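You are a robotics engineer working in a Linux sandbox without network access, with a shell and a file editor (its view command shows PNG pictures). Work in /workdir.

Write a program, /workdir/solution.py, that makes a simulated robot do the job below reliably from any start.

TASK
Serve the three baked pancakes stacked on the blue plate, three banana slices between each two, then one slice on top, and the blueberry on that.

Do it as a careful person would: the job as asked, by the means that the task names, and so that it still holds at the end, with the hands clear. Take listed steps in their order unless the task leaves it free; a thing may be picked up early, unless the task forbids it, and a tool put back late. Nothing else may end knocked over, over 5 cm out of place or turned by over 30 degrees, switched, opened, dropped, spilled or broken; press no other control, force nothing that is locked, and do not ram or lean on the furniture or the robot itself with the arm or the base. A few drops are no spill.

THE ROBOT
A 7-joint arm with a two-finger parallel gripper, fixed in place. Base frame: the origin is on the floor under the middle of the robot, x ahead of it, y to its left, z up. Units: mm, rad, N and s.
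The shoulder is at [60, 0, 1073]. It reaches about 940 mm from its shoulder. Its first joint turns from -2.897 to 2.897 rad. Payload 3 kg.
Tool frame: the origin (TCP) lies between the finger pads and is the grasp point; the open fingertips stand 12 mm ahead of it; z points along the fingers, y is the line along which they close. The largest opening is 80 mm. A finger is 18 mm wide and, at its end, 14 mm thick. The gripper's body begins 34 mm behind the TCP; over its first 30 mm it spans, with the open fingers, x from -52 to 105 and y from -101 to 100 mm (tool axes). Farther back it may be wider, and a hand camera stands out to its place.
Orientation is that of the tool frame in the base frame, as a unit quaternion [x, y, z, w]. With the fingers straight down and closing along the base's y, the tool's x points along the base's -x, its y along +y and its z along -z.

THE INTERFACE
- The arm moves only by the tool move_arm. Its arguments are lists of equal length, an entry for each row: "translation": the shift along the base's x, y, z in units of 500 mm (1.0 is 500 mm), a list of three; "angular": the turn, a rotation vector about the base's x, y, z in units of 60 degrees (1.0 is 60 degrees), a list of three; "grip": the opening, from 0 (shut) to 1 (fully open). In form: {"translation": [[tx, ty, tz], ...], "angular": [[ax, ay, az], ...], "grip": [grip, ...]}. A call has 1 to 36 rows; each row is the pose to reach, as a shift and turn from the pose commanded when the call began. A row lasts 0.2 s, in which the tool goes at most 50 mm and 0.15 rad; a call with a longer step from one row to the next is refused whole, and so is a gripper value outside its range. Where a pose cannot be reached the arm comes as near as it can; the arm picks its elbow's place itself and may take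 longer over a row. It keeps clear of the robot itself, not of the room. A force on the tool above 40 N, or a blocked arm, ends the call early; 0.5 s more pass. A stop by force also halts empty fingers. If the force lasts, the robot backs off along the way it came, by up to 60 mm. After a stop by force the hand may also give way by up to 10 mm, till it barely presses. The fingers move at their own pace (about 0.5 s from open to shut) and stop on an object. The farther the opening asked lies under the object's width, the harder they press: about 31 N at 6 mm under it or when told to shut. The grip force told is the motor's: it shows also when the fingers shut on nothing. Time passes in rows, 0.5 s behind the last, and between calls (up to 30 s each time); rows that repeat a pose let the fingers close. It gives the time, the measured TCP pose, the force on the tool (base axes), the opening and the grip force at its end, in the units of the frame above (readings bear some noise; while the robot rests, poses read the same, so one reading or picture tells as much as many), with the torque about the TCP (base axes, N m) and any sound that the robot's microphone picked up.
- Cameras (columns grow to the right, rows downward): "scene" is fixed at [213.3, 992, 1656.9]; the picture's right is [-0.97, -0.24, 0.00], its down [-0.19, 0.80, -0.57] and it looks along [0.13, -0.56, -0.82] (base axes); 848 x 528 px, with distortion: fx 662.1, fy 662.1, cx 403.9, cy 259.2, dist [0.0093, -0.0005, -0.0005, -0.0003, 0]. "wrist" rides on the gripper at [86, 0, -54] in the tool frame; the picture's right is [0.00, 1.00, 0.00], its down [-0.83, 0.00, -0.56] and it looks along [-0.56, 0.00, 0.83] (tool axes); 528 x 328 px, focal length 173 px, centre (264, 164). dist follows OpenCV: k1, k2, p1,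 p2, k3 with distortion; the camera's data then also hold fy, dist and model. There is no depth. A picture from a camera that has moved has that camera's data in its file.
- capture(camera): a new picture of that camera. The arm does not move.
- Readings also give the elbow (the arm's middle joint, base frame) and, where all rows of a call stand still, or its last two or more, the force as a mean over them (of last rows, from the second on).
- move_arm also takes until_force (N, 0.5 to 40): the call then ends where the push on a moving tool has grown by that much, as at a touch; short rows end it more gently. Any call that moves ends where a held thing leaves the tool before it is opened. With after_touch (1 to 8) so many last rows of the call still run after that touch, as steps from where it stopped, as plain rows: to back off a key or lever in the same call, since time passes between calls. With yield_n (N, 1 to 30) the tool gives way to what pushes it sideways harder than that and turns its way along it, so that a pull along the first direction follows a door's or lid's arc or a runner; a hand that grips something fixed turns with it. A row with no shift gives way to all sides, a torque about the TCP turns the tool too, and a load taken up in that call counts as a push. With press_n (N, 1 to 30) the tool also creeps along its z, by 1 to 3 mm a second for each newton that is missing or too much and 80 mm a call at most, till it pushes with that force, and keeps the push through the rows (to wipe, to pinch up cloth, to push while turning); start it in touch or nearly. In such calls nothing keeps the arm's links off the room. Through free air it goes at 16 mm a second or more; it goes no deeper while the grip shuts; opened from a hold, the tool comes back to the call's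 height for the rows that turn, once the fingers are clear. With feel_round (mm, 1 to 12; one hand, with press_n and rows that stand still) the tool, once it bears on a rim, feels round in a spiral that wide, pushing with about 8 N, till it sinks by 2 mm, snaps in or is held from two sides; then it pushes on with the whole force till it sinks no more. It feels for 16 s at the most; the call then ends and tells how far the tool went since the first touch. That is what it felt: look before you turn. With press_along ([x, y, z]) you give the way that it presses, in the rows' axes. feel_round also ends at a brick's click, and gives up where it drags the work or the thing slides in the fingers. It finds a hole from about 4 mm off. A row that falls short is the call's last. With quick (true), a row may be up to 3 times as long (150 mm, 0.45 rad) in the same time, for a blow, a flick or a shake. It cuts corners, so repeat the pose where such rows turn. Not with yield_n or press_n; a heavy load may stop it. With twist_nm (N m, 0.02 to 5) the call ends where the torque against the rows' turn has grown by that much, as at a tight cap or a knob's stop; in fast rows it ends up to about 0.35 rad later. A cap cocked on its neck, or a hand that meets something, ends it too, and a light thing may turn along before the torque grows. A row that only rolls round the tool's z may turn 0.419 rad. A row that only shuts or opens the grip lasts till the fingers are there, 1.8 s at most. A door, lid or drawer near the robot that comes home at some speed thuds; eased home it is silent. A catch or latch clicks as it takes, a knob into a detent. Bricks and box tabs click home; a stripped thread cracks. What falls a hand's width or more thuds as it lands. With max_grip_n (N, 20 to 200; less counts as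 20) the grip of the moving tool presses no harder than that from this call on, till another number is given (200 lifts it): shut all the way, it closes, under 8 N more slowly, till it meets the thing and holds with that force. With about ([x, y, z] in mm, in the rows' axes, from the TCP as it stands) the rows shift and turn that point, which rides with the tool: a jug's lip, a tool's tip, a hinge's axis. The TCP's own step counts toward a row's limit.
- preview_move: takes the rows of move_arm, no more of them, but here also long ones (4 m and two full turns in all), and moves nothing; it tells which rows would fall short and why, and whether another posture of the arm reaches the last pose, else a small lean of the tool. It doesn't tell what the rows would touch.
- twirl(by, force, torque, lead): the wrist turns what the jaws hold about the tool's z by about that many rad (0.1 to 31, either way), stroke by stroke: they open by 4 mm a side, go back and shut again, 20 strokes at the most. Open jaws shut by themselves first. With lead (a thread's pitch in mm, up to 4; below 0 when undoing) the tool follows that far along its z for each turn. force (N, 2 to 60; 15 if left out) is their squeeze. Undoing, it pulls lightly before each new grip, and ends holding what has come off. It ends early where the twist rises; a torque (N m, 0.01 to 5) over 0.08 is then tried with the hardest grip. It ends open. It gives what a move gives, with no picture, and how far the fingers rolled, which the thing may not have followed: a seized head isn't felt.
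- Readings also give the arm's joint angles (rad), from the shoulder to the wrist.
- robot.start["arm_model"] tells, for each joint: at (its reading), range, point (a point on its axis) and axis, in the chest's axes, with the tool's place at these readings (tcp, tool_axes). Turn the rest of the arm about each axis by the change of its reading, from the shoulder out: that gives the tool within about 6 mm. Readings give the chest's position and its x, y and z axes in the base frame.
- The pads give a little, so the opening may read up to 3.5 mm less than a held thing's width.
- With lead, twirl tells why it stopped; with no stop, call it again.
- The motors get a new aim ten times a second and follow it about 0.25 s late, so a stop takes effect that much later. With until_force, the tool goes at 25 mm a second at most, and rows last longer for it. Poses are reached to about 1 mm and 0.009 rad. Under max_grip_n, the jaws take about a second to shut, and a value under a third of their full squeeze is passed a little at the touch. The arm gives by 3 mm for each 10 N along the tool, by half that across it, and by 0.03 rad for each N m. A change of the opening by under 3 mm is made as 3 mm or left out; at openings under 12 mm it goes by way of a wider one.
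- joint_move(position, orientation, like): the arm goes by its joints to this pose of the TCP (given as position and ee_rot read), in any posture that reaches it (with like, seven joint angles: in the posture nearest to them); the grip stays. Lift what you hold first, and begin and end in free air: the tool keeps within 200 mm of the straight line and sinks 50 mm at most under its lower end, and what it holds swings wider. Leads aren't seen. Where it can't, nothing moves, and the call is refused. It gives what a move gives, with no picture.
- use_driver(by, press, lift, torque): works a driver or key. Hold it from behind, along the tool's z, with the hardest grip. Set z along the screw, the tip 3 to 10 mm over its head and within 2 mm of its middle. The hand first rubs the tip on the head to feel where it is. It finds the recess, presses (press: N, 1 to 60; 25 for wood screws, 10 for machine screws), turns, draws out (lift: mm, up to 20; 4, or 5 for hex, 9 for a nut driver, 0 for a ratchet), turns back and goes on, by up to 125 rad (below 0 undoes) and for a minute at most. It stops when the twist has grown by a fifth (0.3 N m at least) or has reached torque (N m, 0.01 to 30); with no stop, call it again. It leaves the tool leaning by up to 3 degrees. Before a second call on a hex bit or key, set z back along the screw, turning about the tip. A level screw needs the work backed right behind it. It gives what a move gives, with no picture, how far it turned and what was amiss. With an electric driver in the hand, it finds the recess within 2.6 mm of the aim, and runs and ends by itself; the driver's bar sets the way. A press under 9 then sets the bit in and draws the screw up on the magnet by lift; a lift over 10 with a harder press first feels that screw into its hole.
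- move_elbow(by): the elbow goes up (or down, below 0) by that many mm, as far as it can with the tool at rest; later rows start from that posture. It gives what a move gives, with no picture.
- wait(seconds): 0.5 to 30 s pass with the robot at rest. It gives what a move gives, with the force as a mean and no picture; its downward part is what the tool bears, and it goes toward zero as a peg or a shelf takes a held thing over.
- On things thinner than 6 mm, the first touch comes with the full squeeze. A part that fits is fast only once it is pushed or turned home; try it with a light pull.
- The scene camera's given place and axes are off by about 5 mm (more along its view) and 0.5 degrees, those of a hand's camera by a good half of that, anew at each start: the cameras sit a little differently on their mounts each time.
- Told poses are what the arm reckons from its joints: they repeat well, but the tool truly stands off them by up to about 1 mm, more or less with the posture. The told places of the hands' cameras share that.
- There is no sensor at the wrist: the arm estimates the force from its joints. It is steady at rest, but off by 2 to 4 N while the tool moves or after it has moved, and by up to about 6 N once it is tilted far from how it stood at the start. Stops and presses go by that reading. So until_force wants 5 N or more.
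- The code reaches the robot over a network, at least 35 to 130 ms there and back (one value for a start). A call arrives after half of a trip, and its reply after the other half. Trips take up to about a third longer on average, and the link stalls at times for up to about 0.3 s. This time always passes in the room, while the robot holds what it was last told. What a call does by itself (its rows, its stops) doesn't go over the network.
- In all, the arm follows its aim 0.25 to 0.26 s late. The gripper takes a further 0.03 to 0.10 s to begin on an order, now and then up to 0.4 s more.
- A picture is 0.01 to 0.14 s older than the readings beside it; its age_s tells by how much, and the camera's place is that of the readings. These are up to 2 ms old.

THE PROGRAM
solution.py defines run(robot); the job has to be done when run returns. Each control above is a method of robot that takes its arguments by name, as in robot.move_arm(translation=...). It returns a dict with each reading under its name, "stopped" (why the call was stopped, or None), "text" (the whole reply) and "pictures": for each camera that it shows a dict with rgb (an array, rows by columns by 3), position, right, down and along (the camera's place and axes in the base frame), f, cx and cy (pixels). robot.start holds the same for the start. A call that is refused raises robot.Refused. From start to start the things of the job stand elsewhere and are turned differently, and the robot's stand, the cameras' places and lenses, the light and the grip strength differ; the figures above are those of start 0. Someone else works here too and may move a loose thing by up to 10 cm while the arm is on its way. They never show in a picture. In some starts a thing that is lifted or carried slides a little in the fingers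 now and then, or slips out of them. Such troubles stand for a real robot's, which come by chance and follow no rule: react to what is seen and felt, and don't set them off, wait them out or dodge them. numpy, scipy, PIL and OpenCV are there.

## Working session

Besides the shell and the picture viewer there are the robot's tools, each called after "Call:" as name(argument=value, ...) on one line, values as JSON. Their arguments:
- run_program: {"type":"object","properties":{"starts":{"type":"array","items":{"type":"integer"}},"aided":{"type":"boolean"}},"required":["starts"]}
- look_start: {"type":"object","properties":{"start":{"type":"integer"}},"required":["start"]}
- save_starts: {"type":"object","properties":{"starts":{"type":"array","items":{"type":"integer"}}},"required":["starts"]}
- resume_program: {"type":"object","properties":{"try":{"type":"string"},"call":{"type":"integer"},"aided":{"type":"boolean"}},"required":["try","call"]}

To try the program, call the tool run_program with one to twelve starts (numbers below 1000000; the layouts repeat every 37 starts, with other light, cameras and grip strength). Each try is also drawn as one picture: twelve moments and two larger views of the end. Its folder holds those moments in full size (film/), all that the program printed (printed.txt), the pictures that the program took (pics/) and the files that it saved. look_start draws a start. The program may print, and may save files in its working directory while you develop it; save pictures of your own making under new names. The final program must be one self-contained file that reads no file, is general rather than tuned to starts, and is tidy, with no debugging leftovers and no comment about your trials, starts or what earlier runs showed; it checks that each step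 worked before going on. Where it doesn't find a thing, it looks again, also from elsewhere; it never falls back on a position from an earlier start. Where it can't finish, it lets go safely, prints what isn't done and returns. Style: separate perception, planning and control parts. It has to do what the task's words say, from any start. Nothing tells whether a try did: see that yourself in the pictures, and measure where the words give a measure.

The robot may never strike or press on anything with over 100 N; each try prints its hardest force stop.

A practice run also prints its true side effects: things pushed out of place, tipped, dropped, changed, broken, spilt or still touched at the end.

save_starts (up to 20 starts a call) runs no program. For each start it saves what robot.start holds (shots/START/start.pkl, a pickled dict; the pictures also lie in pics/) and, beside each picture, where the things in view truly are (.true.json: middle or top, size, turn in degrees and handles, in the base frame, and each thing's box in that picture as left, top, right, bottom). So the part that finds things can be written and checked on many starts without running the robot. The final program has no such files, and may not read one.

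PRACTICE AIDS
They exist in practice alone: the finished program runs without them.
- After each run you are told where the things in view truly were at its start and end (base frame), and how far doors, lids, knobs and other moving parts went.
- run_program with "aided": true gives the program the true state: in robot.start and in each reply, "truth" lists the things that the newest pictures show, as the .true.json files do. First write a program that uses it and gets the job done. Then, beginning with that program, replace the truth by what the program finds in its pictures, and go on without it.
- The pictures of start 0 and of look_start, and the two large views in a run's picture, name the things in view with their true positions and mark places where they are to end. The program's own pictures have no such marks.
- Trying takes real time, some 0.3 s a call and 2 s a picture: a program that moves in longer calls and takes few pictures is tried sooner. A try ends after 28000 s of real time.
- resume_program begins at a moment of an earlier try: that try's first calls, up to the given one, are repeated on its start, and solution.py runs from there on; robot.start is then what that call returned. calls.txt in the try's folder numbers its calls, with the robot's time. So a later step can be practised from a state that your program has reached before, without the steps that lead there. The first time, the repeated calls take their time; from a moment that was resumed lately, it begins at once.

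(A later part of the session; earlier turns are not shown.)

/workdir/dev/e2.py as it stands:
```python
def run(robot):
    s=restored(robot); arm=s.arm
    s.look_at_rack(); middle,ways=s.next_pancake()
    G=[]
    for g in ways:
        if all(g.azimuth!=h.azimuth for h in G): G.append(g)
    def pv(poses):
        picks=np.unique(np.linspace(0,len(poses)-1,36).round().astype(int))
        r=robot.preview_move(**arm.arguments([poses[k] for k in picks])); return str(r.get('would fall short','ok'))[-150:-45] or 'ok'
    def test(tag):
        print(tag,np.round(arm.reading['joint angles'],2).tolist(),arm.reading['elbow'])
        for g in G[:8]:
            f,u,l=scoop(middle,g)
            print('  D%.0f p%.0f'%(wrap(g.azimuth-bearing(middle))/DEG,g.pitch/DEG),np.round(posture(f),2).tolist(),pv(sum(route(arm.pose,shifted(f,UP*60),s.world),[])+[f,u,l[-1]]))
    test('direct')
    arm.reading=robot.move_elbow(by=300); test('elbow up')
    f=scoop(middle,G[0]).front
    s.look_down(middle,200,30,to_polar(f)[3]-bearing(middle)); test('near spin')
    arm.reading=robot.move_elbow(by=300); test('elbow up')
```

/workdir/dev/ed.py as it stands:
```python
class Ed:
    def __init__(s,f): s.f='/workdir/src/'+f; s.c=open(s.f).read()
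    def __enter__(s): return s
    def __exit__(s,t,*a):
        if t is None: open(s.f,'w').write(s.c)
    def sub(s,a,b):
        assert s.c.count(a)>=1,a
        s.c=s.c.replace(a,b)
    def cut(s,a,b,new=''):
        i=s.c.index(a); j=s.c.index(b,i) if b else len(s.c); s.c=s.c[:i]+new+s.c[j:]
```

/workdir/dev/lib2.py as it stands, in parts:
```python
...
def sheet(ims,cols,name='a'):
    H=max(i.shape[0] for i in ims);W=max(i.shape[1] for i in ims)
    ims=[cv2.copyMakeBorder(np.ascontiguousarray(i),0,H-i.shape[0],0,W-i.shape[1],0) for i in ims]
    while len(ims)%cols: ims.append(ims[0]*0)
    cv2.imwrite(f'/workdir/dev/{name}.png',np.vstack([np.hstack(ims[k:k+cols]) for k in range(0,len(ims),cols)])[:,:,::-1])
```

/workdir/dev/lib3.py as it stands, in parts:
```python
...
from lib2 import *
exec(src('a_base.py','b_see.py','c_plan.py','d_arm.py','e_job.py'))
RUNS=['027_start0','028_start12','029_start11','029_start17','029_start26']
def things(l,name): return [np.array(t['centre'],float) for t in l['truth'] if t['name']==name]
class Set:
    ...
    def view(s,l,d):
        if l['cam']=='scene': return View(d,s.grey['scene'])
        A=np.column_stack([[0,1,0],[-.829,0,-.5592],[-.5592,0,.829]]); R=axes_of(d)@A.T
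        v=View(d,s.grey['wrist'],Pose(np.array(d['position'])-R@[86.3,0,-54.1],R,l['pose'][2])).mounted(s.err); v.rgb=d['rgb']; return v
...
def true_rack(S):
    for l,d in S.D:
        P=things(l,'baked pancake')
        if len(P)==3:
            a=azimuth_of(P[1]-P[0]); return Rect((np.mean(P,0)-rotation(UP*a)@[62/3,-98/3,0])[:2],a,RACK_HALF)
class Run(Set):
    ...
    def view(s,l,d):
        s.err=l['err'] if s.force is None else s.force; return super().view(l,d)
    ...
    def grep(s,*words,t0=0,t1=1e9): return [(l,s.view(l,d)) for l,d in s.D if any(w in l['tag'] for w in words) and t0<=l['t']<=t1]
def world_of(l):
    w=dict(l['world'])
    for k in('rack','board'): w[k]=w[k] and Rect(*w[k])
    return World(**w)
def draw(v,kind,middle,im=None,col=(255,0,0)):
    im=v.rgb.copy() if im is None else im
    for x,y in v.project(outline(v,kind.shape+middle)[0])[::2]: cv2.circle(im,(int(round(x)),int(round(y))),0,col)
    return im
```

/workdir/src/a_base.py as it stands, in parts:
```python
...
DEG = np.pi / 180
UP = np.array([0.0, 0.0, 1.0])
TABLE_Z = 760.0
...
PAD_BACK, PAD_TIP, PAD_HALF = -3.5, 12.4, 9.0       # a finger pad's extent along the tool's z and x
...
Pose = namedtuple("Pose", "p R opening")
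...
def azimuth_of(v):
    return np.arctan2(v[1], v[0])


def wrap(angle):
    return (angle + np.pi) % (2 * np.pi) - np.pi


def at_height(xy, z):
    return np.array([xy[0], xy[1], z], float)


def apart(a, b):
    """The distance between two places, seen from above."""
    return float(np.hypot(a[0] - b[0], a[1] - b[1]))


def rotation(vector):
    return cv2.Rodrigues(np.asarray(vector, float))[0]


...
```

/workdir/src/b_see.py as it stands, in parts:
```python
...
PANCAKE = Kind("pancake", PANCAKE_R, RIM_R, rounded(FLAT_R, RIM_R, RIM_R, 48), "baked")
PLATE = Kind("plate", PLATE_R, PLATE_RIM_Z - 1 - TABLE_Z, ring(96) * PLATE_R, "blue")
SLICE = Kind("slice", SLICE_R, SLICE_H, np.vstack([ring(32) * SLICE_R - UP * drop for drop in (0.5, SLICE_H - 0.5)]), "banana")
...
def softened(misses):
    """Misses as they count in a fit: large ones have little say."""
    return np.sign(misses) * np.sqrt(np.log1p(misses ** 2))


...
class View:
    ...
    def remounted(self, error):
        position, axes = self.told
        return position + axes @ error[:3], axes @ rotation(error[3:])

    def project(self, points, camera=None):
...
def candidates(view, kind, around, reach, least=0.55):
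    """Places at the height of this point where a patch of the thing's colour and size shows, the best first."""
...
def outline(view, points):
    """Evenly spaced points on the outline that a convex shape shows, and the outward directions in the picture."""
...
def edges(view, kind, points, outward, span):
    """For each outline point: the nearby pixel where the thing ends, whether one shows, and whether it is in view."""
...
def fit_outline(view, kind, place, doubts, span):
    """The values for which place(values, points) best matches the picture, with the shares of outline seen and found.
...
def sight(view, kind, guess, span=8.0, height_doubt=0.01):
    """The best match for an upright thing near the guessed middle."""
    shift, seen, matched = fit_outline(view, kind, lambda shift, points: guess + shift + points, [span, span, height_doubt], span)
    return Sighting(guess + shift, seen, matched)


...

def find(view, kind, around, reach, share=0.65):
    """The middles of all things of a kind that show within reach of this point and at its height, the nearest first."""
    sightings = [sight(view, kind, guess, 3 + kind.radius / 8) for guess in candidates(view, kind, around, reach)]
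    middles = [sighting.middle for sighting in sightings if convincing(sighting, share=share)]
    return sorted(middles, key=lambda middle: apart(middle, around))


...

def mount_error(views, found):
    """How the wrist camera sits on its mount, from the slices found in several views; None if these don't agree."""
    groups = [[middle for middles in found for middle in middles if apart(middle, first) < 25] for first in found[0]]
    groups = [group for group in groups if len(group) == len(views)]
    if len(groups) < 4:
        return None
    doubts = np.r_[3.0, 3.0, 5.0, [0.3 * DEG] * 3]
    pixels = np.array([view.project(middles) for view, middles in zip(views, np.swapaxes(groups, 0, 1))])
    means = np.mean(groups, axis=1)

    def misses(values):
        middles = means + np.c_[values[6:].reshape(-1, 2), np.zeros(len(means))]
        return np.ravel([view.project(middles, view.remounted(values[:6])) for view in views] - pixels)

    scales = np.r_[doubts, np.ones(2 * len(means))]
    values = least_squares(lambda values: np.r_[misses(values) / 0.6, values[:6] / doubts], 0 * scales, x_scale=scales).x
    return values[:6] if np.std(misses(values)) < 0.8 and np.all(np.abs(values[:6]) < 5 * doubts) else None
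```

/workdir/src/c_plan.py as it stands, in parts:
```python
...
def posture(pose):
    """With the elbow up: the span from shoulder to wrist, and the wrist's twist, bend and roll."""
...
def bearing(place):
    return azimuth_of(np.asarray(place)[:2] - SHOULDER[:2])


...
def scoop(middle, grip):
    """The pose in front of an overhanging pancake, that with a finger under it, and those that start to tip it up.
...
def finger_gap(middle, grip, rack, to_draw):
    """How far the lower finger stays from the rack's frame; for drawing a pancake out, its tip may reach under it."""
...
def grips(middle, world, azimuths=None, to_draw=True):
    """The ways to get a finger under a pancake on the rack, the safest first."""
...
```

```bash
cd /workdir; for r in runs/034*; do echo == $r; cat $r/notes.txt | cut -c1-150 | grep -v "^short" | head -14; done; cat > dev/t3.py <<'E'
from lib3 import *
ims=[]
S=Run('034_start40'); l,v=S.grep('look_at_plate')[1]; t=things(l,'blue plate')[0]; print(l['tag'],l['cam'],t,l['world']['plate'],candidates(v,PLATE,l['world']['plate'],130,0.2))
l,v=[x for x in S.grep('look_at_plate') if x[0]['cam']=='wrist'][0]; m=at_height(t,779); print(sight(v,PLATE,m,15),candidates(v,PLATE,m,130,.2)); ims.append(draw(v,PLATE,m))
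S=Run('034_start41'); X=S.grep('expect/move_fruit',t0=97,t1=108)
for l,v in X:
    m=min(things(l,'banana slice'),key=lambda m:apart(m,l['pose'][0])); m=at_height(m,787); print(l['t'],m,sight(v,SLICE,m,5))
ims.append(draw(v,SLICE,m))
S=Run('034_start45'); 
for l,v in (S.grep('carry/move_fruit',t0=80,t1=96)[-1],S.grep('carry/move_fruit',t0=120,t1=136)[-1]):
    m=l['world']['plate']; print(l['t'],m,sight(v,PLATE,m,5)); ims.append(draw(v,PLATE,m))
sheet(ims,2)
E
cd dev; python t3.py
```

```text
== runs/034_start39
mount [3.1 2.2 2.5] [0.2 0.2 0. ] slices 7 berry True err [ 1.1 -0.9]
t46 grip p37 D61 a34/0 gap7.2 err [3.6 0.8 0. ]
   held [ 3.8 -3.3 39.3] true [ 3.9 -3.9 42.4] w 13.4
   LAID 1 D80 pitch 43 hold [ 3.7 -3.6 39.3] seen [ 5.6 -1.5  0. ] true [ 6.4 -0.8  0. ] 0
t161 grip p21 D-45 a34/6 gap4.8 err [ 1.9 -0.2  0. ]
   held [-7.7  3.1 29.4] true [-6.7  3.3 30.7] w 13.3
   LAID 2 D-51 pitch 36 hold [-8.6  3.1 31. ] seen [-2.8 -1.2  0. ] true [-4.1 -1.4 -0. ] 0
t265 grip p21 D-40 a34/0 gap5.5 err [ 1.4  0.4 -0. ]
   held [-1.4  3.8 30.4] true [-0.8  3.1 29.8] w 13.4
   LAID 3 D-92 pitch 33 hold [-1.8  3.9 30.5] seen [-1.1 -0.6  0. ] true [-2.6 -1.9 -0. ] 0
== runs/034_start40
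mount [ 0.8 -0.3 -0.1] [0.2 0.1 0. ] slices 7 berry True err [-0.1 -0.7]
== runs/034_start41
mount [-2.5 -0.   0.2] [ 0.3 -0.1 -0. ] slices 7 berry True err [ 1.4 -0.5]
t48 grip p39 D61 a34/0 gap7.9 err [ 1.4  1.5 -0. ]
   held [ 3.  -0.3 34.4] true [ 1.5 -4.3 42.2] w 13.7
   LAID 1 D90 pitch 47 hold [ 4.2  0.5 31.1] seen [ 9.5 -2.9 -0. ] true [10.6 -2.3  0. ] 0
== runs/034_start42
mount [-2.   1.5  6.1] [ 0.3  0.  -0. ] slices 7 berry True err [ 0.8 -0. ]
t102 grip p21 D-41 a34/6 gap4.8 err [0.2 0.6 0. ]
   held [ 1.   0.4 30.2] true [-5.9  3.  31.7] w 13.2
   LAID 1 D-60 pitch 46 hold [-7.7  2.1 32.6] seen [-4.3 -1.3 -0. ] true [-4.9 -0.9  0. ] 0
t223 grip p39 D71 a34/0 gap7.6 err [ 1.3  0.6 -0. ]
   held [ 0.  -2.6 32.7] true [ 0.4 -2.7 32.3] w 13.2
   LAID 2 D89 pitch 35 hold [-0.4 -2.7 32.9] seen [-5.5  1.6 -0. ] true [-4.4  1.6  0. ] 0
t335 grip p21 D-41 a34/0 gap4.4 err [ 1.   0.5 -0. ]
   held [-4.   2.6 31.7] true [-1.8  3.  29.2] w 13.7
   LAID 3 D-90 pitch 33 hold [-4.3  2.7 31.8] seen [-5.3 -3.1 -0. ] true [-5.8 -3.1  0. ] 0
== runs/034_start43
mount [ 3.  -0.4 -0.7] [0.2 0.2 0. ] slices 7 berry True err [1.2 0.6]
t43 grip p39 D66 a34/0 gap7.8 err [2.2 0.9 0. ]
   held [ 1.4 -1.3 32.8] true [ 2.1 -2.1 34.8] w 13.0
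   LAID 1 D100 pitch 46 hold [ 1.2 -1.3 32.5] seen [ 0.9 -1.1  0. ] true [2.2 0.1 0. ] 0
t153 grip p21 D-46 a34/9 gap4.6 err [0.8 0.1 0. ]
   held [-10.9   2.5  29.8] true [-9.3  2.8 30. ] w 13.0
   LAID 2 D-92 pitch 36 hold [-11.3   2.6  30.2] seen [-5.  -1.2  0. ] true [-5.8 -3.3 -0. ] 0
t260 grip p21 D-45 a34/6 gap4.5 err [ 1.   0.3 -0. ]
   held [-8.6  2.7 31.2] true [-6.9  2.5 29.7] w 13.0
   LAID 3 D-80 pitch 33 hold [-8.8  2.7 31.4] seen [-3.7 -1.4  0. ] true [-4.9 -2.8 -0. ] 0
== runs/034_start44
mount [-2.   1.3  0.8] [-0.  -0.1  0.2] slices 7 berry True err [-0.  -0.5]
t52 grip p39 D56 a34/0 gap5.7 err [ 1.4 -1.5 -0. ]
   held [-0.9 -3.2 33.9] true [ 0.  -1.7 33. ] w 12.9
   LAID 1 D90 pitch 45 hold [-1.1 -3.1 34.1] seen [-2.3  1.8  0. ] true [-1.1  1.5  0. ] 0
t172 grip p21 D-40 a34/9 gap4.5 err [-0.1 -0.7  0. ]
   held [-10.3   1.8  32.1] true [-9.5  1.6 31.7] w 13.4
   LAID 2 D-102 pitch 35 hold [-11.3   2.3  33.1] seen [-6.7 -3.   0. ] true [-7.8 -3.3 -0. ] 0
t282 grip p21 D-41 a34/3 gap4.8 err [ 0.  -0.8 -0. ]
   held [-4.8  1.6 32.6] true [-3.2  1.6 31.4] w 12.9
   LAID 3 D-80 pitch 33 hold [-5.   1.4 32.6] seen [-4.  -1.9  0. ] true [-4.2 -1.8 -0. ] 0
== runs/034_start45
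mount [-1.   3.5  4.3] [-0.1  0.1  0. ] slices 6 berry True err [-1.6 -1.6]
t42 grip p33 D76 a34/-6 gap6.3 err [1.  0.2 0. ]
   held [-5.  -3.5 29.4] true [-5.7 -1.1 31.4] w 13.0
   LAID 1 D80 pitch 47 hold [-5.4 -2.9 30. ] seen [-0.9 -1.2  0. ] true [ 1.7 -1.7  0. ] 0
== runs/034_start46
mount [-0.9  0.6  0.6] [ 0.1 -0.  -0. ] slices 7 berry True err [-0.4  0.5]
t48 grip p39 D41 a34/0 gap4.4 err [-1.1  0.5 -0. ]
   held [-0.5 -4.1 37.8] true [-0.2 -3.6 36.7] w 13.4
   LAID 1 D80 pitch 44 hold [-0.9 -4.1 38.2] seen [0.3 1.8 0. ] true [-0.5  0.6  0. ] 0
t327 grip p33 D-20 a34/0 gap4.7 err [-1.3 -1.6 -0. ]
   held [ 0.2  2.5 37.2] true [ 0.9  2.3 38.9] w 13.1
   LAID 2 D-80 pitch 34 hold [-0.5  2.8 37.5] seen [-0.5 -1.5 -0. ] true [ 0.5 -1.4 -0. ] 0
t435 grip p21 D-40 a36/0 gap4.7 err [-2.7 -2.9 -0. ]
   held [-2.6  3.  41. ] true [-0.6  1.8 40.4] w 13.1
   LAID 3 D-79 pitch 33 hold [-2.5  3.2 41. ] seen [-1.6 -1.4 -0. ] true [-1. -1. -0.] 0
wide_views/roughly/rough_plate/look_at_plate scene [455. 356. 770.] [447.1 363.6 779. ] [array([455. , 355.7, 779. ])]
Sighting(middle=array([457.5, 354.1, 779. ]), seen=np.float64(0.875), matched=np.float64(0.23125)) [array([455., 356., 779.])]
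105.5 [510. 335. 787.] Sighting(middle=array([510.8, 333.2, 787. ]), seen=np.float64(1.0), matched=np.float64(0.9791666666666666))
106.7 [510. 335. 787.] Sighting(middle=array([510.2, 333.6, 787. ]), seen=np.float64(1.0), matched=np.float64(0.5645161290322581))
93.7 [488.7 564.3 779. ] Sighting(middle=array([482.4, 570.8, 779. ]), seen=np.float64(0.3875), matched=np.float64(0.3875))
135.9 [486.3 565.2 779. ] Sighting(middle=array([484.7, 567.7, 779. ]), seen=np.float64(0.65), matched=np.float64(0.3375))
```

View /workdir/dev/a.png

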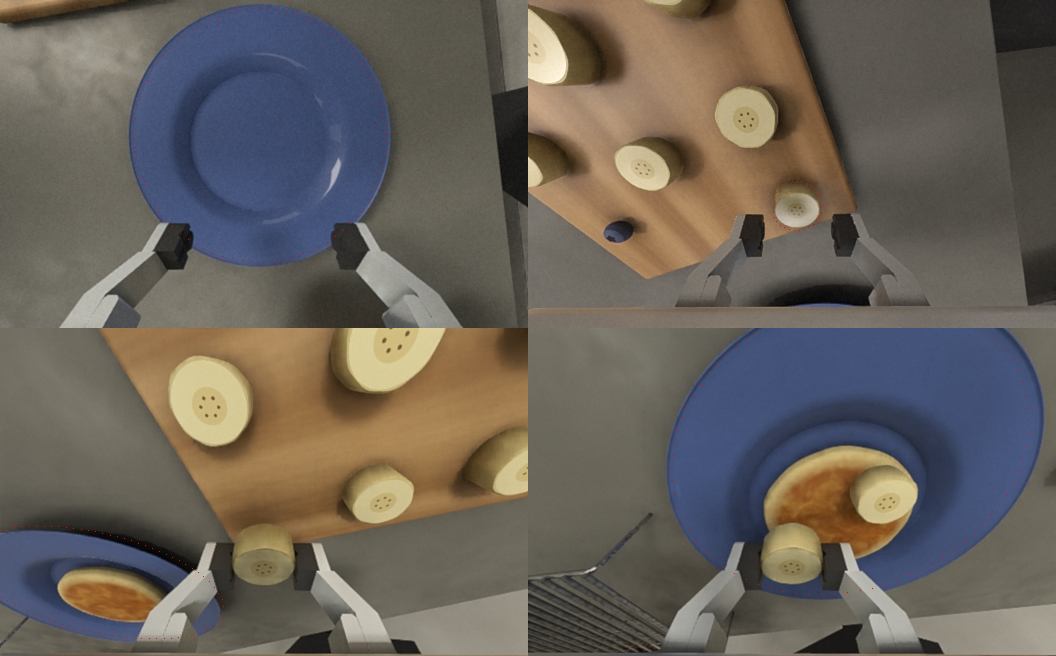

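```bash
cd /workdir && cat > dev/t4.py <<'E'
from lib3 import *
def obs_of(v,kind,m):
    sh,seen,matched=fit_outline(v,kind,lambda s,p:m+s+p,[6,6,4.0 if kind is not SLICE else .01],8)
    if matched<.6: return None
    pts,out=outline(v,kind.shape+m+sh); px,found,_=edges(v,kind,pts,out,3)
    return pts[found]-sh,out[found],px[found],sh
def true_mount(S):
    O=[]
    for l,v in S.grep('look_down'):
        for name,kind,z in(('banana slice',SLICE,787),('blue plate',PLATE,779),('baked pancake',PANCAKE,821)):
            for c in things(l,name):
                if kind is SLICE and abs(c[2]-779)>1 or kind is PANCAKE and abs(c[2]-821)>1 or apart(c,v.position)>200: continue
                o=obs_of(v,kind,at_height(c,z))
                if o: O.append((v,kind,)+o)
        if l['t']>130: break
    K=[SLICE.name,PLATE.name,PANCAKE.name]
    def c(x):
        return np.concatenate([softened((np.sum((v.project(p+[x[6],x[7],0],v.remounted(x[:6]))-px)*out,1)+x[8+K.index(k.name)])/.7) for v,k,p,out,px,sh in O]+[x[3:6]/.005,x[8:]/.1])
    r=least_squares(c,np.r_[S.D[-1][0]['err'],np.zeros(5)],x_scale=[1,1,1,.005,.005,.005,1,1,.3,.3,.3])
    return r.x,O,np.std(r.fun)*.7
if __name__=='__main__':
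  out={}
  for r in sorted(glob.glob('/workdir/runs/034*')+glob.glob('/workdir/runs/030*')):
    S=Run(r); x,O,sd=true_mount(S); e=S.D[-1][0]['err']; out[os.path.basename(r)]=x
    pl=[t for t in S.D[0][0]['truth'] if t['name']=='blue plate']
    print(r[-8:],'est',e[:3],np.round(e[3:]/DEG,2).tolist(),'true',x[:3],np.round(x[3:6]/DEG,2).tolist(),'off',x[6:8],'swell',np.round(x[8:],2).tolist(),'sd %.2f'%sd,'plate dz',np.array([o[-1][2] for o in O if o[1] is PLATE][:3]),pl and pl[0]['size'])
  pickle.dump(out,open('mounts.pkl','wb'))
E
cd dev; time python t4.py
```

```text
_start42 est [-1.7  1.2  4.7] [-0.08, -0.04, -0.04] true [-2.2  0.6  5.5] [-0.14, 0.11, -0.06] off [0.1 0.2] swell [-0.52, 0.34, -0.2] sd 0.44 plate dz [1.4 1.4 1.4] [220.0, 217.0, 20.0]
_start53 est [2.5 2.1 2.9] [0.5, -0.35, -0.01] true [1.3 0.9 1.9] [0.02, -0.03, 0.09] off [ 0.5 -0.9] swell [-0.49, 0.0, 0.0] sd 0.52 plate dz [] [220.0, 217.0, 20.0]
_start57 est [-2.1  2.2  2.3] [0.41, -0.13, -0.02] true [-2.2  1.7  1.2] [0.09, -0.12, 0.1] off [ 1.1 -0.8] swell [-0.51, 0.35, -0.32] sd 0.49 plate dz [-0.1 -0.4 -0.6] [220.0, 217.0, 20.0]
0_start9 est [0.5 2.5 2.7] [0.52, -0.35, -0.02] true [-0.1  1.7  4. ] [0.25, -0.13, 0.08] off [1.  0.4] swell [-0.45, -0.04, -0.18] sd 0.45 plate dz [1.5 1.7 1.3] [220.0, 217.0, 20.0]
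_start39 est [3.1 2.2 2.5] [0.23, 0.16, 0.04] true [1.8 0.4 5. ] [-0.07, 0.52, 0.02] off [ 1.  -0.4] swell [-0.4, 0.18, 0.02] sd 0.48 plate dz [3.2 2.6 3. ] [220.0, 217.0, 20.0]
_start40 est [ 0.8 -0.3 -0.1] [0.24, 0.09, 0.01] true [ 0.1 -4.1  4.9] [-0.36, 0.23, 0.17] off [ 0.3 -0.2] swell [-0.5, 1.04, 0.0] sd 0.34 plate dz [6.2 6.4 6.3] [220.0, 217.0, 20.0]
_start41 est [-2.5 -0.   0.2] [0.26, -0.13, -0.03] true [-3.2  0.6 -1.7] [0.18, -0.08, 0.47] off [ 1.1 -0.1] swell [-0.46, 0.28, -0.18] sd 0.49 plate dz [-1.3 -1.2 -1.5] [220.0, 217.0, 20.0]
_start42 est [-2.   1.5  6.1] [0.28, 0.01, -0.04] true [-2.6  0.9  5.8] [-0.0, 0.22, -0.03] off [ 0.2 -0. ] swell [-0.51, 0.25, -0.26] sd 0.46 plate dz [ 0.3  0.2 -0.2] [220.0, 217.0, 20.0]
_start43 est [ 3.  -0.4 -0.7] [0.19, 0.16, 0.04] true [ 3.2 -0.   1. ] [0.45, 0.13, -0.16] off [1.4 1. ] swell [-0.48, 0.26, -0.21] sd 0.46 plate dz [2.1 1.9 1.9] [220.0, 217.0, 20.0]
_start44 est [-2.   1.3  0.8] [-0.03, -0.12, 0.19] true [-0.7  0.5  1.6] [-0.16, -0.34, -0.11] off [-0.2 -0.5] swell [-0.52, 0.12, -0.21] sd 0.43 plate dz [1.3 1.2 1. ] [220.0, 217.0, 20.0]
_start45 est [-1.   3.5  4.3] [-0.05, 0.1, 0.03] true [0.2 2.5 8.2] [0.16, -0.1, -0.22] off [-0.5 -1.3] swell [-0.51, 0.09, -0.09] sd 0.47 plate dz [4.3 3.7 2.6] [220.0, 217.0, 20.0]
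_start46 est [-0.9  0.6  0.6] [0.11, -0.03, -0.01] true [0.3 1.4 1.1] [0.36, -0.38, 0.22] off [-0.8  0.2] swell [-0.52, 0.32, -0.26] sd 0.46 plate dz [0.9 1.  0.9] [220.0, 217.0, 20.0]
real	0m22.564s
user	0m26.335s
sys	0m0.849s
```

```bash
cd /workdir && cat > dev/t5.py <<'E'
from lib3 import *
for r in sorted(glob.glob('/workdir/runs/'+sys.argv[1])):
    L=pickle.load(open(r+'/log.pkl','rb'))
    for i,l in enumerate(L):
        if l['tag'].startswith('take_pancake') and not L[i-1]['tag'].startswith('take_pancake'):
            s=r[-8:]+' t%d '%l['t']; p=Pose(*l['pose']); az=azimuth_of(p.R[:,2]); Rz=rotation(-UP*az); side=np.sign((p.R[:,1])[2])
            c0=min(things(L[i-1],'baked pancake'),key=lambda c:apart(c,p.p)); rk=world_of(l).rack
            s+='pitch %.0f wires %.0f '%(np.arcsin(-p.R[2,2])/DEG,abs(wrap(2*(az-rk.yaw-np.pi/2))/2)/DEG)
            for m in L[i-1:i+4]:
                p=Pose(*m['pose']); T=[t for t in m['truth'] if t['name']=='baked pancake']
                if not T: continue
                t=min(T,key=lambda t:np.linalg.norm(np.array(t['centre'])-p.p)); c=np.array(t['centre'])
                edge=p.p-p.R[:,1]*side*p.opening/2+p.R[:,2]*PAD_BACK
                if m is L[i-1]: s+='| d0 %.1f '%(Rz@(c-edge))[0]
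                else:
                    s+='| z %.1f t%d '%((p.R.T@(c-p.p))[2],t.get('tilt',0))
                    if m is l: s+='far %.1f '%((Rz@(c-c0))[0]+46*np.cos(t['tilt']*DEG)-46-6*t['tilt']*DEG)
            print(s)
E
cd dev; python t5.py '03[04]*'; cat ../runs/034_start46/notes.txt | cut -c1-200 | grep short; python - <<'E'
import pickle,numpy as np
np.set_printoptions(precision=1,suppress=True,linewidth=170)
L=pickle.load(open('/workdir/runs/034_start46/log.pkl','rb'))
for i,l in enumerate(L):
    if 140<l['t']<330 and 'pancake' in l['tag'] or 'rack' in l['tag']: print(i,l['t'],l['tag'][:22],l['pose'][0],np.round(l['q'],2).tolist(),[t['centre'][:2] for t in l['truth'] if t['name']=='baked pancake' and t['centre'][2]>815])
E
```

```text
_start42 t52 pitch 39 wires 88 | d0 42.5 | z 31.9 t41 far 7.4 | z 32.9 t43 | z 33.2 t48 | z 32.1 t48 
_start42 t167 pitch 21 wires 23 | d0 40.2 | z 29.8 t23 far 5.3 | z 29.9 t25 | z 30.2 t40 | z 30.2 t40 
_start42 t315 pitch 21 wires 10 | d0 41.3 | z 30.9 t23 far 4.6 | z 31.4 t26 | z 31.8 t27 | z 31.8 t27 
_start53 t167 pitch 39 wires 87 | d0 43.2 | z 33.4 t40 far 9.2 | z 34.6 t42 | z 35.0 t47 | z 35.0 t47 
_start57 t48 pitch 39 wires 86 | d0 44.1 | z 35.0 t39 far 12.3 | z 37.6 t44 | z 37.6 t47 | z 38.3 t49 
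0_start9 t55 pitch 39 wires 63 | d0 42.8 | z 38.3 t39 far 13.3 | z 42.2 t47 | z 42.1 t50 | z 42.3 t50 
0_start9 t341 pitch 21 wires 2 | d0 38.9 | z 29.0 t24 far 5.5 | z 31.1 t26 | z 30.2 t41 | z 29.9 t41 
_start39 t52 pitch 37 wires 86 | d0 45.0 | z 37.8 t36 far 13.6 | z 42.4 t44 | z 42.2 t51 | z 42.6 t51 
_start39 t166 pitch 21 wires 13 | d0 38.3 | z 30.1 t23 far 6.1 | z 30.7 t26 | z 31.1 t41 | z 31.1 t41 
_start39 t270 pitch 21 wires 1 | d0 39.1 | z 28.9 t23 far 5.2 | z 29.8 t27 | z 29.6 t39 | z 29.7 t39 
_start41 t54 pitch 39 wires 88 | d0 43.3 | z 37.6 t37 far 17.3 | z 42.2 t47 | z 43.3 t54 | z 43.2 t55 
_start42 t106 pitch 21 wires 18 | d0 41.1 | z 31.2 t23 far 6.0 | z 31.7 t26 | z 32.0 t53 | z 31.8 t51 
_start42 t229 pitch 39 wires 87 | d0 42.4 | z 31.9 t41 far 7.4 | z 32.3 t44 | z 31.6 t40 | z 32.4 t40 
_start42 t339 pitch 21 wires 9 | d0 40.5 | z 28.8 t24 far 4.2 | z 29.2 t27 | z 30.0 t39 | z 30.0 t39 
_start43 t49 pitch 39 wires 88 | d0 43.6 | z 33.5 t40 far 8.9 | z 34.8 t43 | z 35.1 t50 | z 35.1 t50 
_start43 t157 pitch 21 wires 17 | d0 42.0 | z 29.0 t24 far 4.8 | z 30.0 t25 | z 29.8 t40 | z 29.2 t40 
_start43 t264 pitch 21 wires 9 | d0 41.1 | z 28.7 t24 far 4.1 | z 29.7 t25 | z 29.6 t37 | z 30.1 t37 
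_start44 t58 pitch 39 wires 73 | d0 37.1 | z 32.7 t41 far 7.4 | z 33.0 t43 | z 32.6 t49 | z 33.4 t49 
_start44 t176 pitch 21 wires 18 | d0 42.0 | z 30.7 t23 far 4.5 | z 31.7 t26 | z 30.7 t41 | z 30.9 t41 
_start44 t286 pitch 21 wires 11 | d0 41.3 | z 30.5 t23 far 4.6 | z 31.4 t25 | z 31.3 t38 | z 30.9 t38 
_start45 t47 pitch 33 wires 79 | d0 41.6 | z 31.5 t35 far 6.4 | z 31.4 t37 | z 32.0 t51 | z 32.0 t51 
_start46 t54 pitch 39 wires 68 | d0 42.0 | z 34.4 t40 far 11.6 | z 36.7 t45 | z 36.3 t50 | z 36.4 t50 
_start46 t332 pitch 33 wires 13 | d0 42.5 | z 36.1 t33 far 10.3 | z 38.9 t38 | z 38.8 t39 | z 38.4 t39 
_start46 t439 pitch 21 wires 1 | d0 49.3 | z 39.2 t21 far 7.6 | z 40.4 t27 | z 40.9 t39 | z 40.6 t39 
7 16.6 wide_views/roughly/loo [371.6 607.2 841.6] [1.17, 0.81, 0.06, 1.46, -0.58, 1.15, -0.9] [[219.0, 835.0], [288.0, 752.0], [388.0, 826.0]]
8 21.0 look_down/look_at_rack [244.1 792.5 951.5] [1.2, 0.84, 0.3, 1.25, -0.82, 0.84, -1.88] [[219.0, 835.0], [288.0, 752.0], [388.0, 826.0]]
36 141.7 look_down/look_at_rack [207.  765.3 951.4] [1.15, 0.73, 0.37, 1.44, -0.9, 0.8, -1.78] [[219.0, 835.0], [288.0, 752.0]]
37 154.4 expect/reach_under/ser [236.8 713.  908.6] [2.07, 0.83, -0.8, 1.75, -1.67, 0.39, 0.98] [[219.0, 835.0], [288.0, 752.0]]
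38 155.9 expect/reach_under/ser [237.  713.4 848.3] [2.03, 0.95, -0.75, 1.69, -1.71, 0.41, 1.1] [[219.0, 835.0], [288.0, 752.0]]
39 157.7 expect/reach_under/ser [269.  737.5 848.5] [1.94, 1.02, -0.75, 1.57, -1.66, 0.36, 1.04] [[219.0, 835.0], [291.0, 754.0]]
40 160.3 expect/reach_under/ser [260.4 731.4 848.5] [1.97, 1.0, -0.75, 1.6, -1.68, 0.37, 1.05] [[219.0, 835.0], [290.0, 753.0]]
41 161.5 expect/reach_under/ser [267.2 737.3 848.7] [1.94, 1.01, -0.74, 1.57, -1.67, 0.36, 1.04] [[219.0, 835.0], [291.0, 754.0]]
42 163.9 expect/reach_under/ser [260.8 732.7 848.8] [1.96, 1.0, -0.74, 1.6, -1.68, 0.38, 1.05] [[219.0, 835.0], [290.0, 753.0]]
43 165.1 expect/reach_under/ser [266.6 737.2 848.9] [1.94, 1.01, -0.74, 1.57, -1.67, 0.37, 1.03] [[219.0, 835.0], [291.0, 754.0]]
45 176.5 look_down/look_at_rack [206.8 764.5 951.2] [1.33, 0.7, 0.13, 1.47, -0.71, 0.73, -1.87] [[219.0, 835.0], [291.0, 754.0]]
46 187.7 expect/reach_under/ser [246.9 712.4 904.9] [2.16, 1.03, -0.96, 1.95, -0.07, -0.36, -0.56] [[219.0, 835.0], [291.0, 754.0]]
47 189.1 expect/reach_under/ser [247.2 712.4 845.3] [2.13, 1.18, -0.93, 1.89, 0.01, -0.41, -0.52] [[219.0, 835.0], [291.0, 754.0]]
48 190.9 expect/reach_under/ser [270.5 744.6 845.3] [2.02, 1.21, -0.89, 1.73, -0.03, -0.35, -0.53] [[219.0, 835.0], [292.0, 755.0]]
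49 193.8 expect/reach_under/ser [262.  732.1 845.2] [2.06, 1.2, -0.91, 1.79, -0.02, -0.37, -0.53] [[219.0, 835.0], [292.0, 755.0]]
50 195.4 expect/reach_under/ser [268.4 745.3 845.7] [2.02, 1.21, -0.9, 1.73, -0.03, -0.34, -0.53] [[219.0, 835.0], [292.0, 755.0]]
51 198.3 expect/reach_under/ser [258.5 733.7 845.2] [2.07, 1.2, -0.91, 1.79, -0.01, -0.37, -0.53] [[219.0, 835.0], [292.0, 755.0]]
52 199.9 expect/reach_under/ser [268.2 744.7 845.2] [2.02, 1.21, -0.89, 1.73, -0.02, -0.34, -0.53] [[219.0, 835.0], [292.0, 755.0]]
53 202.8 expect/reach_under/ser [258.5 733.9 845.2] [2.07, 1.2, -0.91, 1.79, -0.01, -0.37, -0.53] [[219.0, 835.0], [292.0, 754.0]]
54 204.4 expect/reach_under/ser [271.  742.5 845.1] [2.02, 1.21, -0.89, 1.74, -0.03, -0.35, -0.54] [[219.0, 835.0], [292.0, 754.0]]
56 215.2 look_down/look_at_rack [208.1 765.5 951.1] [1.61, 0.71, -0.24, 1.49, -0.39, 0.64, -2.03] [[219.0, 835.0], [292.0, 754.0]]
57 225.8 expect/reach_under/ser [248.1 712.1 905.1] [2.05, 0.94, -0.72, 1.92, 0.44, -0.38, -1.17] [[219.0, 835.0], [292.0, 754.0]]
58 227.3 expect/reach_under/ser [248.3 711.9 844.7] [2.0, 1.08, -0.67, 1.85, 0.46, -0.44, -1.12] [[219.0, 835.0], [292.0, 754.0]]
59 229.1 expect/reach_under/ser [271.3 744.6 845.2] [1.93, 1.14, -0.68, 1.7, 0.44, -0.36, -1.11] [[219.0, 835.0], [293.0, 756.0]]
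60 232.1 expect/reach_under/ser [262.2 731.4 845.1] [1.96, 1.11, -0.68, 1.76, 0.44, -0.39, -1.11] [[219.0, 835.0], [293.0, 755.0]]
61 233.7 expect/reach_under/ser [264.6 749.2 846.2] [1.97, 1.18, -0.72, 1.68, 0.48, -0.37, -1.09] [[219.0, 835.0], [294.0, 756.0]]
62 236.8 expect/reach_under/ser [252.8 738.8 846.2] [2.01, 1.16, -0.72, 1.73, 0.49, -0.39, -1.09] [[219.0, 835.0], [293.0, 756.0]]
63 238.3 expect/reach_under/ser [267.3 748.  844.3] [1.95, 1.16, -0.7, 1.68, 0.45, -0.35, -1.1] [[219.0, 835.0], [293.0, 756.0]]
64 241.4 expect/reach_under/ser [255.9 736.7 845. ] [1.99, 1.13, -0.7, 1.74, 0.46, -0.37, -1.09] [[219.0, 835.0], [291.0, 754.0]]
65 243.2 expect/reach_under/ser [269.2 742.7 845.2] [1.95, 1.14, -0.69, 1.71, 0.43, -0.36, -1.09] [[219.0, 835.0], [291.0, 754.0]]
67 253.9 look_down/look_at_rack [207.8 764.6 951.6] [1.91, 0.79, -0.61, 1.5, 0.03, 0.6, -2.26] [[219.0, 835.0], [291.0, 754.0]]
68 265.7 expect/reach_under/ser [237.6 713.7 909. ] [2.44, 1.46, -1.17, 1.85, 0.83, -0.07, -0.85] [[219.0, 835.0], [291.0, 754.0]]
69 267.1 expect/reach_under/ser [238.  713.8 848.5] [2.42, 1.6, -1.14, 1.78, 0.85, -0.07, -0.74] [[219.0, 835.0], [291.0, 754.0]]
71 279.6 look_down/look_at_rack [208.9 764.8 951.1] [2.04, 0.88, -0.8, 1.49, 0.28, 0.62, -2.4] [[219.0, 835.0], [291.0, 754.0]]
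72 291.5 expect/reach_under/ser [238.4 712.5 908.8] [2.45, 1.5, -1.18, 1.81, 1.04, -0.03, -1.02] [[219.0, 835.0], [291.0, 754.0]]
73 292.9 expect/reach_under/ser [238.3 713.2 848.8] [2.44, 1.63, -1.15, 1.76, 1.01, -0.04, -0.88] [[219.0, 835.0], [291.0, 754.0]]
75 305.1 look_down/look_at_rack [209.  764.8 950.9] [2.05, 0.89, -0.82, 1.5, 0.31, 0.62, -2.41] [[219.0, 835.0], [291.0, 754.0]]
76 315.6 expect/reach_under/ser [247.6 712.1 904.9] [1.68, 0.84, -0.19, 1.76, 1.0, -0.54, -2.01] [[219.0, 835.0], [291.0, 754.0]]
77 317.1 expect/reach_under/ser [247.7 711.8 844.7] [1.76, 0.99, -0.31, 1.74, 0.84, -0.54, -1.73] [[219.0, 835.0], [291.0, 754.0]]
78 318.9 expect/reach_under/ser [271.6 744.3 844.2] [1.77, 1.08, -0.39, 1.57, 0.89, -0.43, -1.76] [[219.0, 835.0], [291.0, 755.0]]
79 321.8 expect/reach_under/ser [263.  731.9 845. ] [1.76, 1.04, -0.35, 1.64, 0.86, -0.48, -1.74] [[219.0, 835.0], [288.0, 750.0]]
80 323.3 expect/reach_under/ser [269.2 741.5 844.3] [1.77, 1.08, -0.38, 1.59, 0.88, -0.44, -1.74] [[219.0, 835.0], [288.0, 751.0]]
81 325.8 expect/reach_under/ser [264.  734.  844.8] [1.77, 1.05, -0.36, 1.63, 0.87, -0.47, -1.74] [[219.0, 835.0], [283.0, 744.0]]
105 420.1 look_down/look_at_rack [200.5 792.  951.2] [1.88, 0.88, -0.61, 1.35, 0.09, 0.67, -2.3] [[219.0, 835.0]]
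```

```bash
cd /workdir && cat > dev/t6.py <<'E'
from lib3 import *
S=Run('034_start46')
ims=[]
for i in (44,70): 
    l,d=S.D[i]; print(l['tag'],l['cam'],l['t']); ims.append(d['rgb'][:, 100:740])
for i in (39,69):
    l,d=S.D[i]; ims.append(d['rgb'])
sheet(ims,2)
w=world_of(S.D[37][0]); print(w.pancakes,w.rack,w.plate)
for m in w.pancakes:
    seen=[]
    for g in grips(m,w):
        if g.azimuth in seen: continue
        seen.append(g.azimuth); f,u,li=scoop(m,g)
        print('D%.0f p%.0f a%.0f/%.0f cost %.1f gap %.1f'%(wrap(g.azimuth-bearing(m))/DEG,g.pitch/DEG,g.ahead,g.aside,g.cost,finger_gap(m,g,w.rack,True)),np.round(posture(f),2).tolist())
    print()
E
cd dev; python t6.py
```

```text
look_down/look_at_plate/look_at_stack/look_at_stack wrist 172.2
look_down/look_at_plate/look_at_stack/look_at_stack wrist 275.3
[array([217.1, 834.4, 821. ]), array([287.2, 752.1, 821. ])] Rect(xy=array([309.4, 842.4]), yaw=np.float64(2.272418686096617), half=array([88., 97.])) [404.7 581.6 779. ]
D-40 p21 a42/0 cost 10.4 gap 5.1 [643.13, 1.81, 0.82, 1.52]
D-35 p21 a42/0 cost 10.4 gap 4.6 [635.39, 1.93, 0.74, 1.58]
D-45 p21 a42/3 cost 10.5 gap 4.5 [650.88, 1.7, 0.89, 1.48]
D-50 p21 a42/9 cost 10.8 gap 4.8 [658.09, 1.61, 0.97, 1.44]
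D-55 p21 a42/9 cost 11.2 gap 4.3 [671.3, 1.51, 1.05, 1.4]
D-30 p21 a42/-6 cost 11.2 gap 4.5 [632.68, 2.04, 0.68, 1.63]
D-60 p21 a41/12 cost 11.8 gap 4.5 [683.76, 1.43, 1.14, 1.35]
D-25 p21 a42/-9 cost 12.9 gap 4.5 [629.84, 2.18, 0.61, 1.69]
D-65 p21 a41/15 cost 13.7 gap 4.8 [697.48, 1.35, 1.23, 1.31]
D-20 p25 a42/-9 cost 14.2 gap 4.9 [635.09, 2.22, 0.47, 1.67]
D-70 p25 a40/15 cost 16.2 gap 4.4 [713.01, 1.21, 1.31, 1.2]
D-15 p41 a40/-9 cost 16.6 gap 7.1 [683.77, 0.86, 0.26, 0.24]

D-35 p21 a42/0 cost 10.6 gap 4.6 [581.04, 2.02, 0.81, 1.73]
D-40 p21 a42/9 cost 10.8 gap 4.7 [583.73, 1.91, 0.87, 1.7]
D-45 p21 a42/9 cost 11.1 gap 4.3 [593.64, 1.79, 0.93, 1.65]
D-50 p21 a41/12 cost 11.8 gap 4.5 [603.19, 1.69, 0.99, 1.61]
D-30 p21 a42/-3 cost 12.3 gap 4.5 [575.91, 2.15, 0.75, 1.79]
D-55 p21 a41/12 cost 12.6 gap 4.0 [616.6, 1.58, 1.06, 1.57]
D-60 p21 a41/15 cost 13.1 gap 4.3 [629.23, 1.49, 1.13, 1.54]
D-25 p25 a40/-6 cost 13.7 gap 4.4 [579.96, 2.22, 0.62, 1.78]
D-65 p21 a41/18 cost 13.8 gap 4.8 [643.14, 1.4, 1.21, 1.51]
D-20 p31 a40/-9 cost 14.3 gap 5.6 [592.77, 2.22, 0.43, 1.7]
D-70 p21 a41/18 cost 14.3 gap 4.2 [660.68, 1.32, 1.29, 1.47]
D-75 p21 a40/21 cost 14.8 gap 4.8 [676.59, 1.25, 1.38, 1.44]
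D-80 p21 a38/24 cost 15.4 gap 4.7 [692.93, 1.19, 1.48, 1.4]
D-85 p21 a31/30 cost 17.5 gap 4.8 [705.98, 1.14, 1.57, 1.37]
D35 p39 a30/-30 cost 19.5 gap 6.7 [595.27, 1.68, 0.48, 0.23]
D-90 p31 a29/30 cost 19.6 gap 6.2 [713.31, 0.97, 1.57, 1.31]
D40 p39 a33/-30 cost 20.1 gap 6.4 [592.93, 1.59, 0.56, 0.22]
D30 p39 a30/-30 cost 20.4 gap 7.4 [598.43, 1.76, 0.41, 0.23]
D45 p39 a30/-33 cost 20.7 gap 6.8 [595.77, 1.51, 0.63, 0.23]
D50 p39 a30/-33 cost 20.7 gap 5.0 [600.76, 1.42, 0.71, 0.23]
D25 p39 a33/-27 cost 20.7 gap 6.9 [602.94, 1.82, 0.34, 0.24]
D55 p39 a30/-36 cost 22.5 gap 6.1 [605.77, 1.34, 0.79, 0.22]
D60 p39 a30/-36 cost 23.8 gap 3.6 [614.98, 1.26, 0.87, 0.22]
```

View /workdir/dev/a.png

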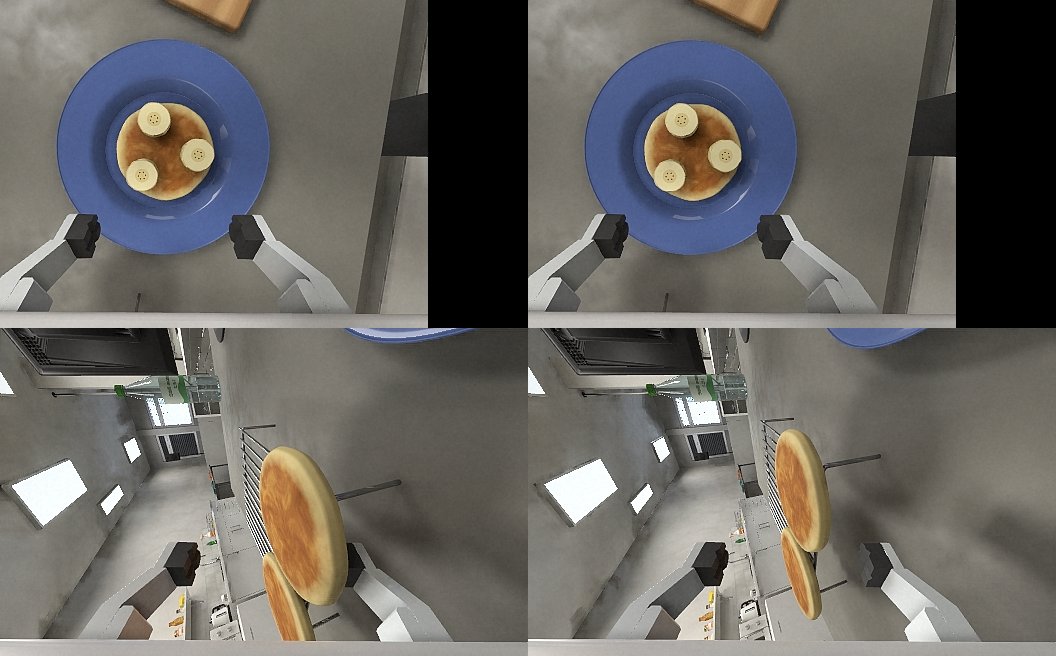

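```bash
cd /workdir
python - <<'E'
import sys; sys.path.insert(0,'dev')
from ed import Ed
with Ed('b_see.py') as e:
    e.sub('''def find(view, kind, around, reach, share=0.65):''','''def find(view, kind, around, reach, share=0.65, height_doubt=0.01):''')
    e.sub("[sight(view, kind, guess, 3 + kind.radius / 8) for guess","[sight(view, kind, guess, 3 + kind.radius / 8, height_doubt) for guess")
    e.cut("def mount_error(",None,'''def mount_error(views, found, plate_view, plate):
    """How the wrist camera sits on its mount; None if the views don't agree.

    The slices found in several views have to fall together, and the plate, placed by its size, has to be on the table.
    """
    groups = [[middle for middles in found for middle in middles if apart(middle, first) < 25] for first in found[0]]
    groups = [group for group in groups if len(group) == len(views)]
    if len(groups) < 4:
        return None
    doubts = np.r_[3.0, 3.0, 5.0, [0.3 * DEG] * 3]
    pixels = np.array([view.project(middles) for view, middles in zip(views, np.swapaxes(groups, 0, 1))])
    means = np.mean(groups, axis=1)
    plate_in_view = (plate - plate_view.position) @ plate_view.axes

    def misses(values):
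        middles = means + np.c_[values[6:].reshape(-1, 2), np.zeros(len(means))]
        position, axes = plate_view.remounted(values[:6])
        return np.r_[np.ravel([view.project(middles, view.remounted(values[:6])) for view in views] - pixels),
                     2 * ((position + axes @ plate_in_view)[2] - TABLE_Z - PLATE.height)]

    scales = np.r_[doubts, np.ones(2 * len(means))]
    values = least_squares(lambda values: np.r_[misses(values) / 0.6, values[:6] / doubts], 0 * scales, x_scale=scales).x
    return values[:6] if np.std(misses(values)) < 1.2 and np.all(np.abs(values[:6]) < 5 * doubts) else None
''')
E
cat > dev/t7.py <<'E'
from lib3 import *
def recal(S):
    S.force=np.zeros(6); V=[v for l,v in S.grep('look_down/survey')]
    V=V[-4:-1]; l=S.grep('look_down/survey')[-1][0]; around=at_height(world_of(l).board.xy,787)
    l,pv=S.grep('look_down/look_at_plate')[0]; P=find(pv,PLATE,l['world']['plate'],130,height_doubt=6)
    e=mount_error(V,[find(v,SLICE,around,170) for v in V],pv,P[0]); S.force=e; return e
if __name__=='__main__':
  M=pickle.load(open('mounts.pkl','rb'))
  for r in sorted(glob.glob('/workdir/runs/034*')+glob.glob('/workdir/runs/030*')):
    S=Run(r); e=recal(S); x=M[os.path.basename(r)]; s=''
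    for l,v in S.grep('look_down/look_at_rack')[:2]:
        T=[c for c in things(l,'baked pancake') if c[2]==821]
        for c in T: s+=str((sight(v,PANCAKE,c).middle-c)[:2])
    print(r[-8:],e[:3],np.round(e[3:]/DEG,2).tolist(),'true',x[:3],s)
E
cd dev; python t7.py
```

```text
_start42 [-2.   1.2  6.1] [0.17, 0.01, -0.02] true [-2.2  0.6  5.5] [ 0.7 -0.1][ 0.8 -0.3][ 1.3 -0.4][-0.3 -0.3][-0.1 -0.3]
_start53 [1.4 1.3 2.3] [0.17, 0.03, 0.01] true [1.3 0.9 1.9] [ 0.4 -0.6][ 1.2 -1.3][1.2 0.2]
_start57 [-2.2  1.6  2.2] [0.21, -0.13, -0.03] true [-2.2  1.7  1.2] [ 1.4 -0.6][1.6 0.2][0.6 0.4]
0_start9 [-0.7  1.8  4. ] [0.35, 0.06, -0.0] true [-0.1  1.7  4. ] [ 2.2 -0.3][1.7 1.1][1.8 0.2][ 2.  -0.1][1.6 1. ]
_start39 [3.  1.  5.6] [0.25, 0.16, 0.04] true [1.8 0.4 5. ] [ 2.2 -0.3][2.1 0.8][2.7 0.3][2.3 0.1][2.3 1.1]
_start40 [ 0.7 -2.5  6. ] [0.28, 0.09, 0.01] true [ 0.1 -4.1  4.9] 
_start41 [-2.5  0.4 -1.1] [0.25, -0.13, -0.03] true [-3.2  0.6 -1.7] [2.5 0. ][2.6 0.2][1.9 1.2]
_start42 [-2.   1.4  6.4] [0.28, 0.0, -0.04] true [-2.6  0.9  5.8] [1.  0.2][1.1 0.1][ 1.3 -0. ][-0.5 -0.4][-0.1 -0.3][ 0.2 -0.7]
_start43 [ 2.9 -1.1  1.4] [0.21, 0.16, 0.04] true [ 3.2 -0.   1. ] [1.3 1.7][0.  1.9][0.4 1.2][1.7 1.1][0.7 1. ]
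_start44 [-2.   0.9  2.1] [0.02, -0.08, 0.18] true [-0.7  0.5  1.6] [0.5 0.4][-0.2 -0.2][ 0.6 -0.7][ 0.5 -0.2][-0.2 -0.7]
_start45 [0.6 1.7 8.5] [0.0, 0.15, 0.04] true [0.2 2.5 8.2] [-0.6 -1.6][-0.7 -2.2][-0.7 -3.1]
_start46 [-0.9  0.3  1.5] [0.12, -0.03, -0.01] true [0.3 1.4 1.1] [-1.2 -0.5][-0.6  0.5][-1.3  0.8][-1.6 -0.6][-0.8  0.4]
```

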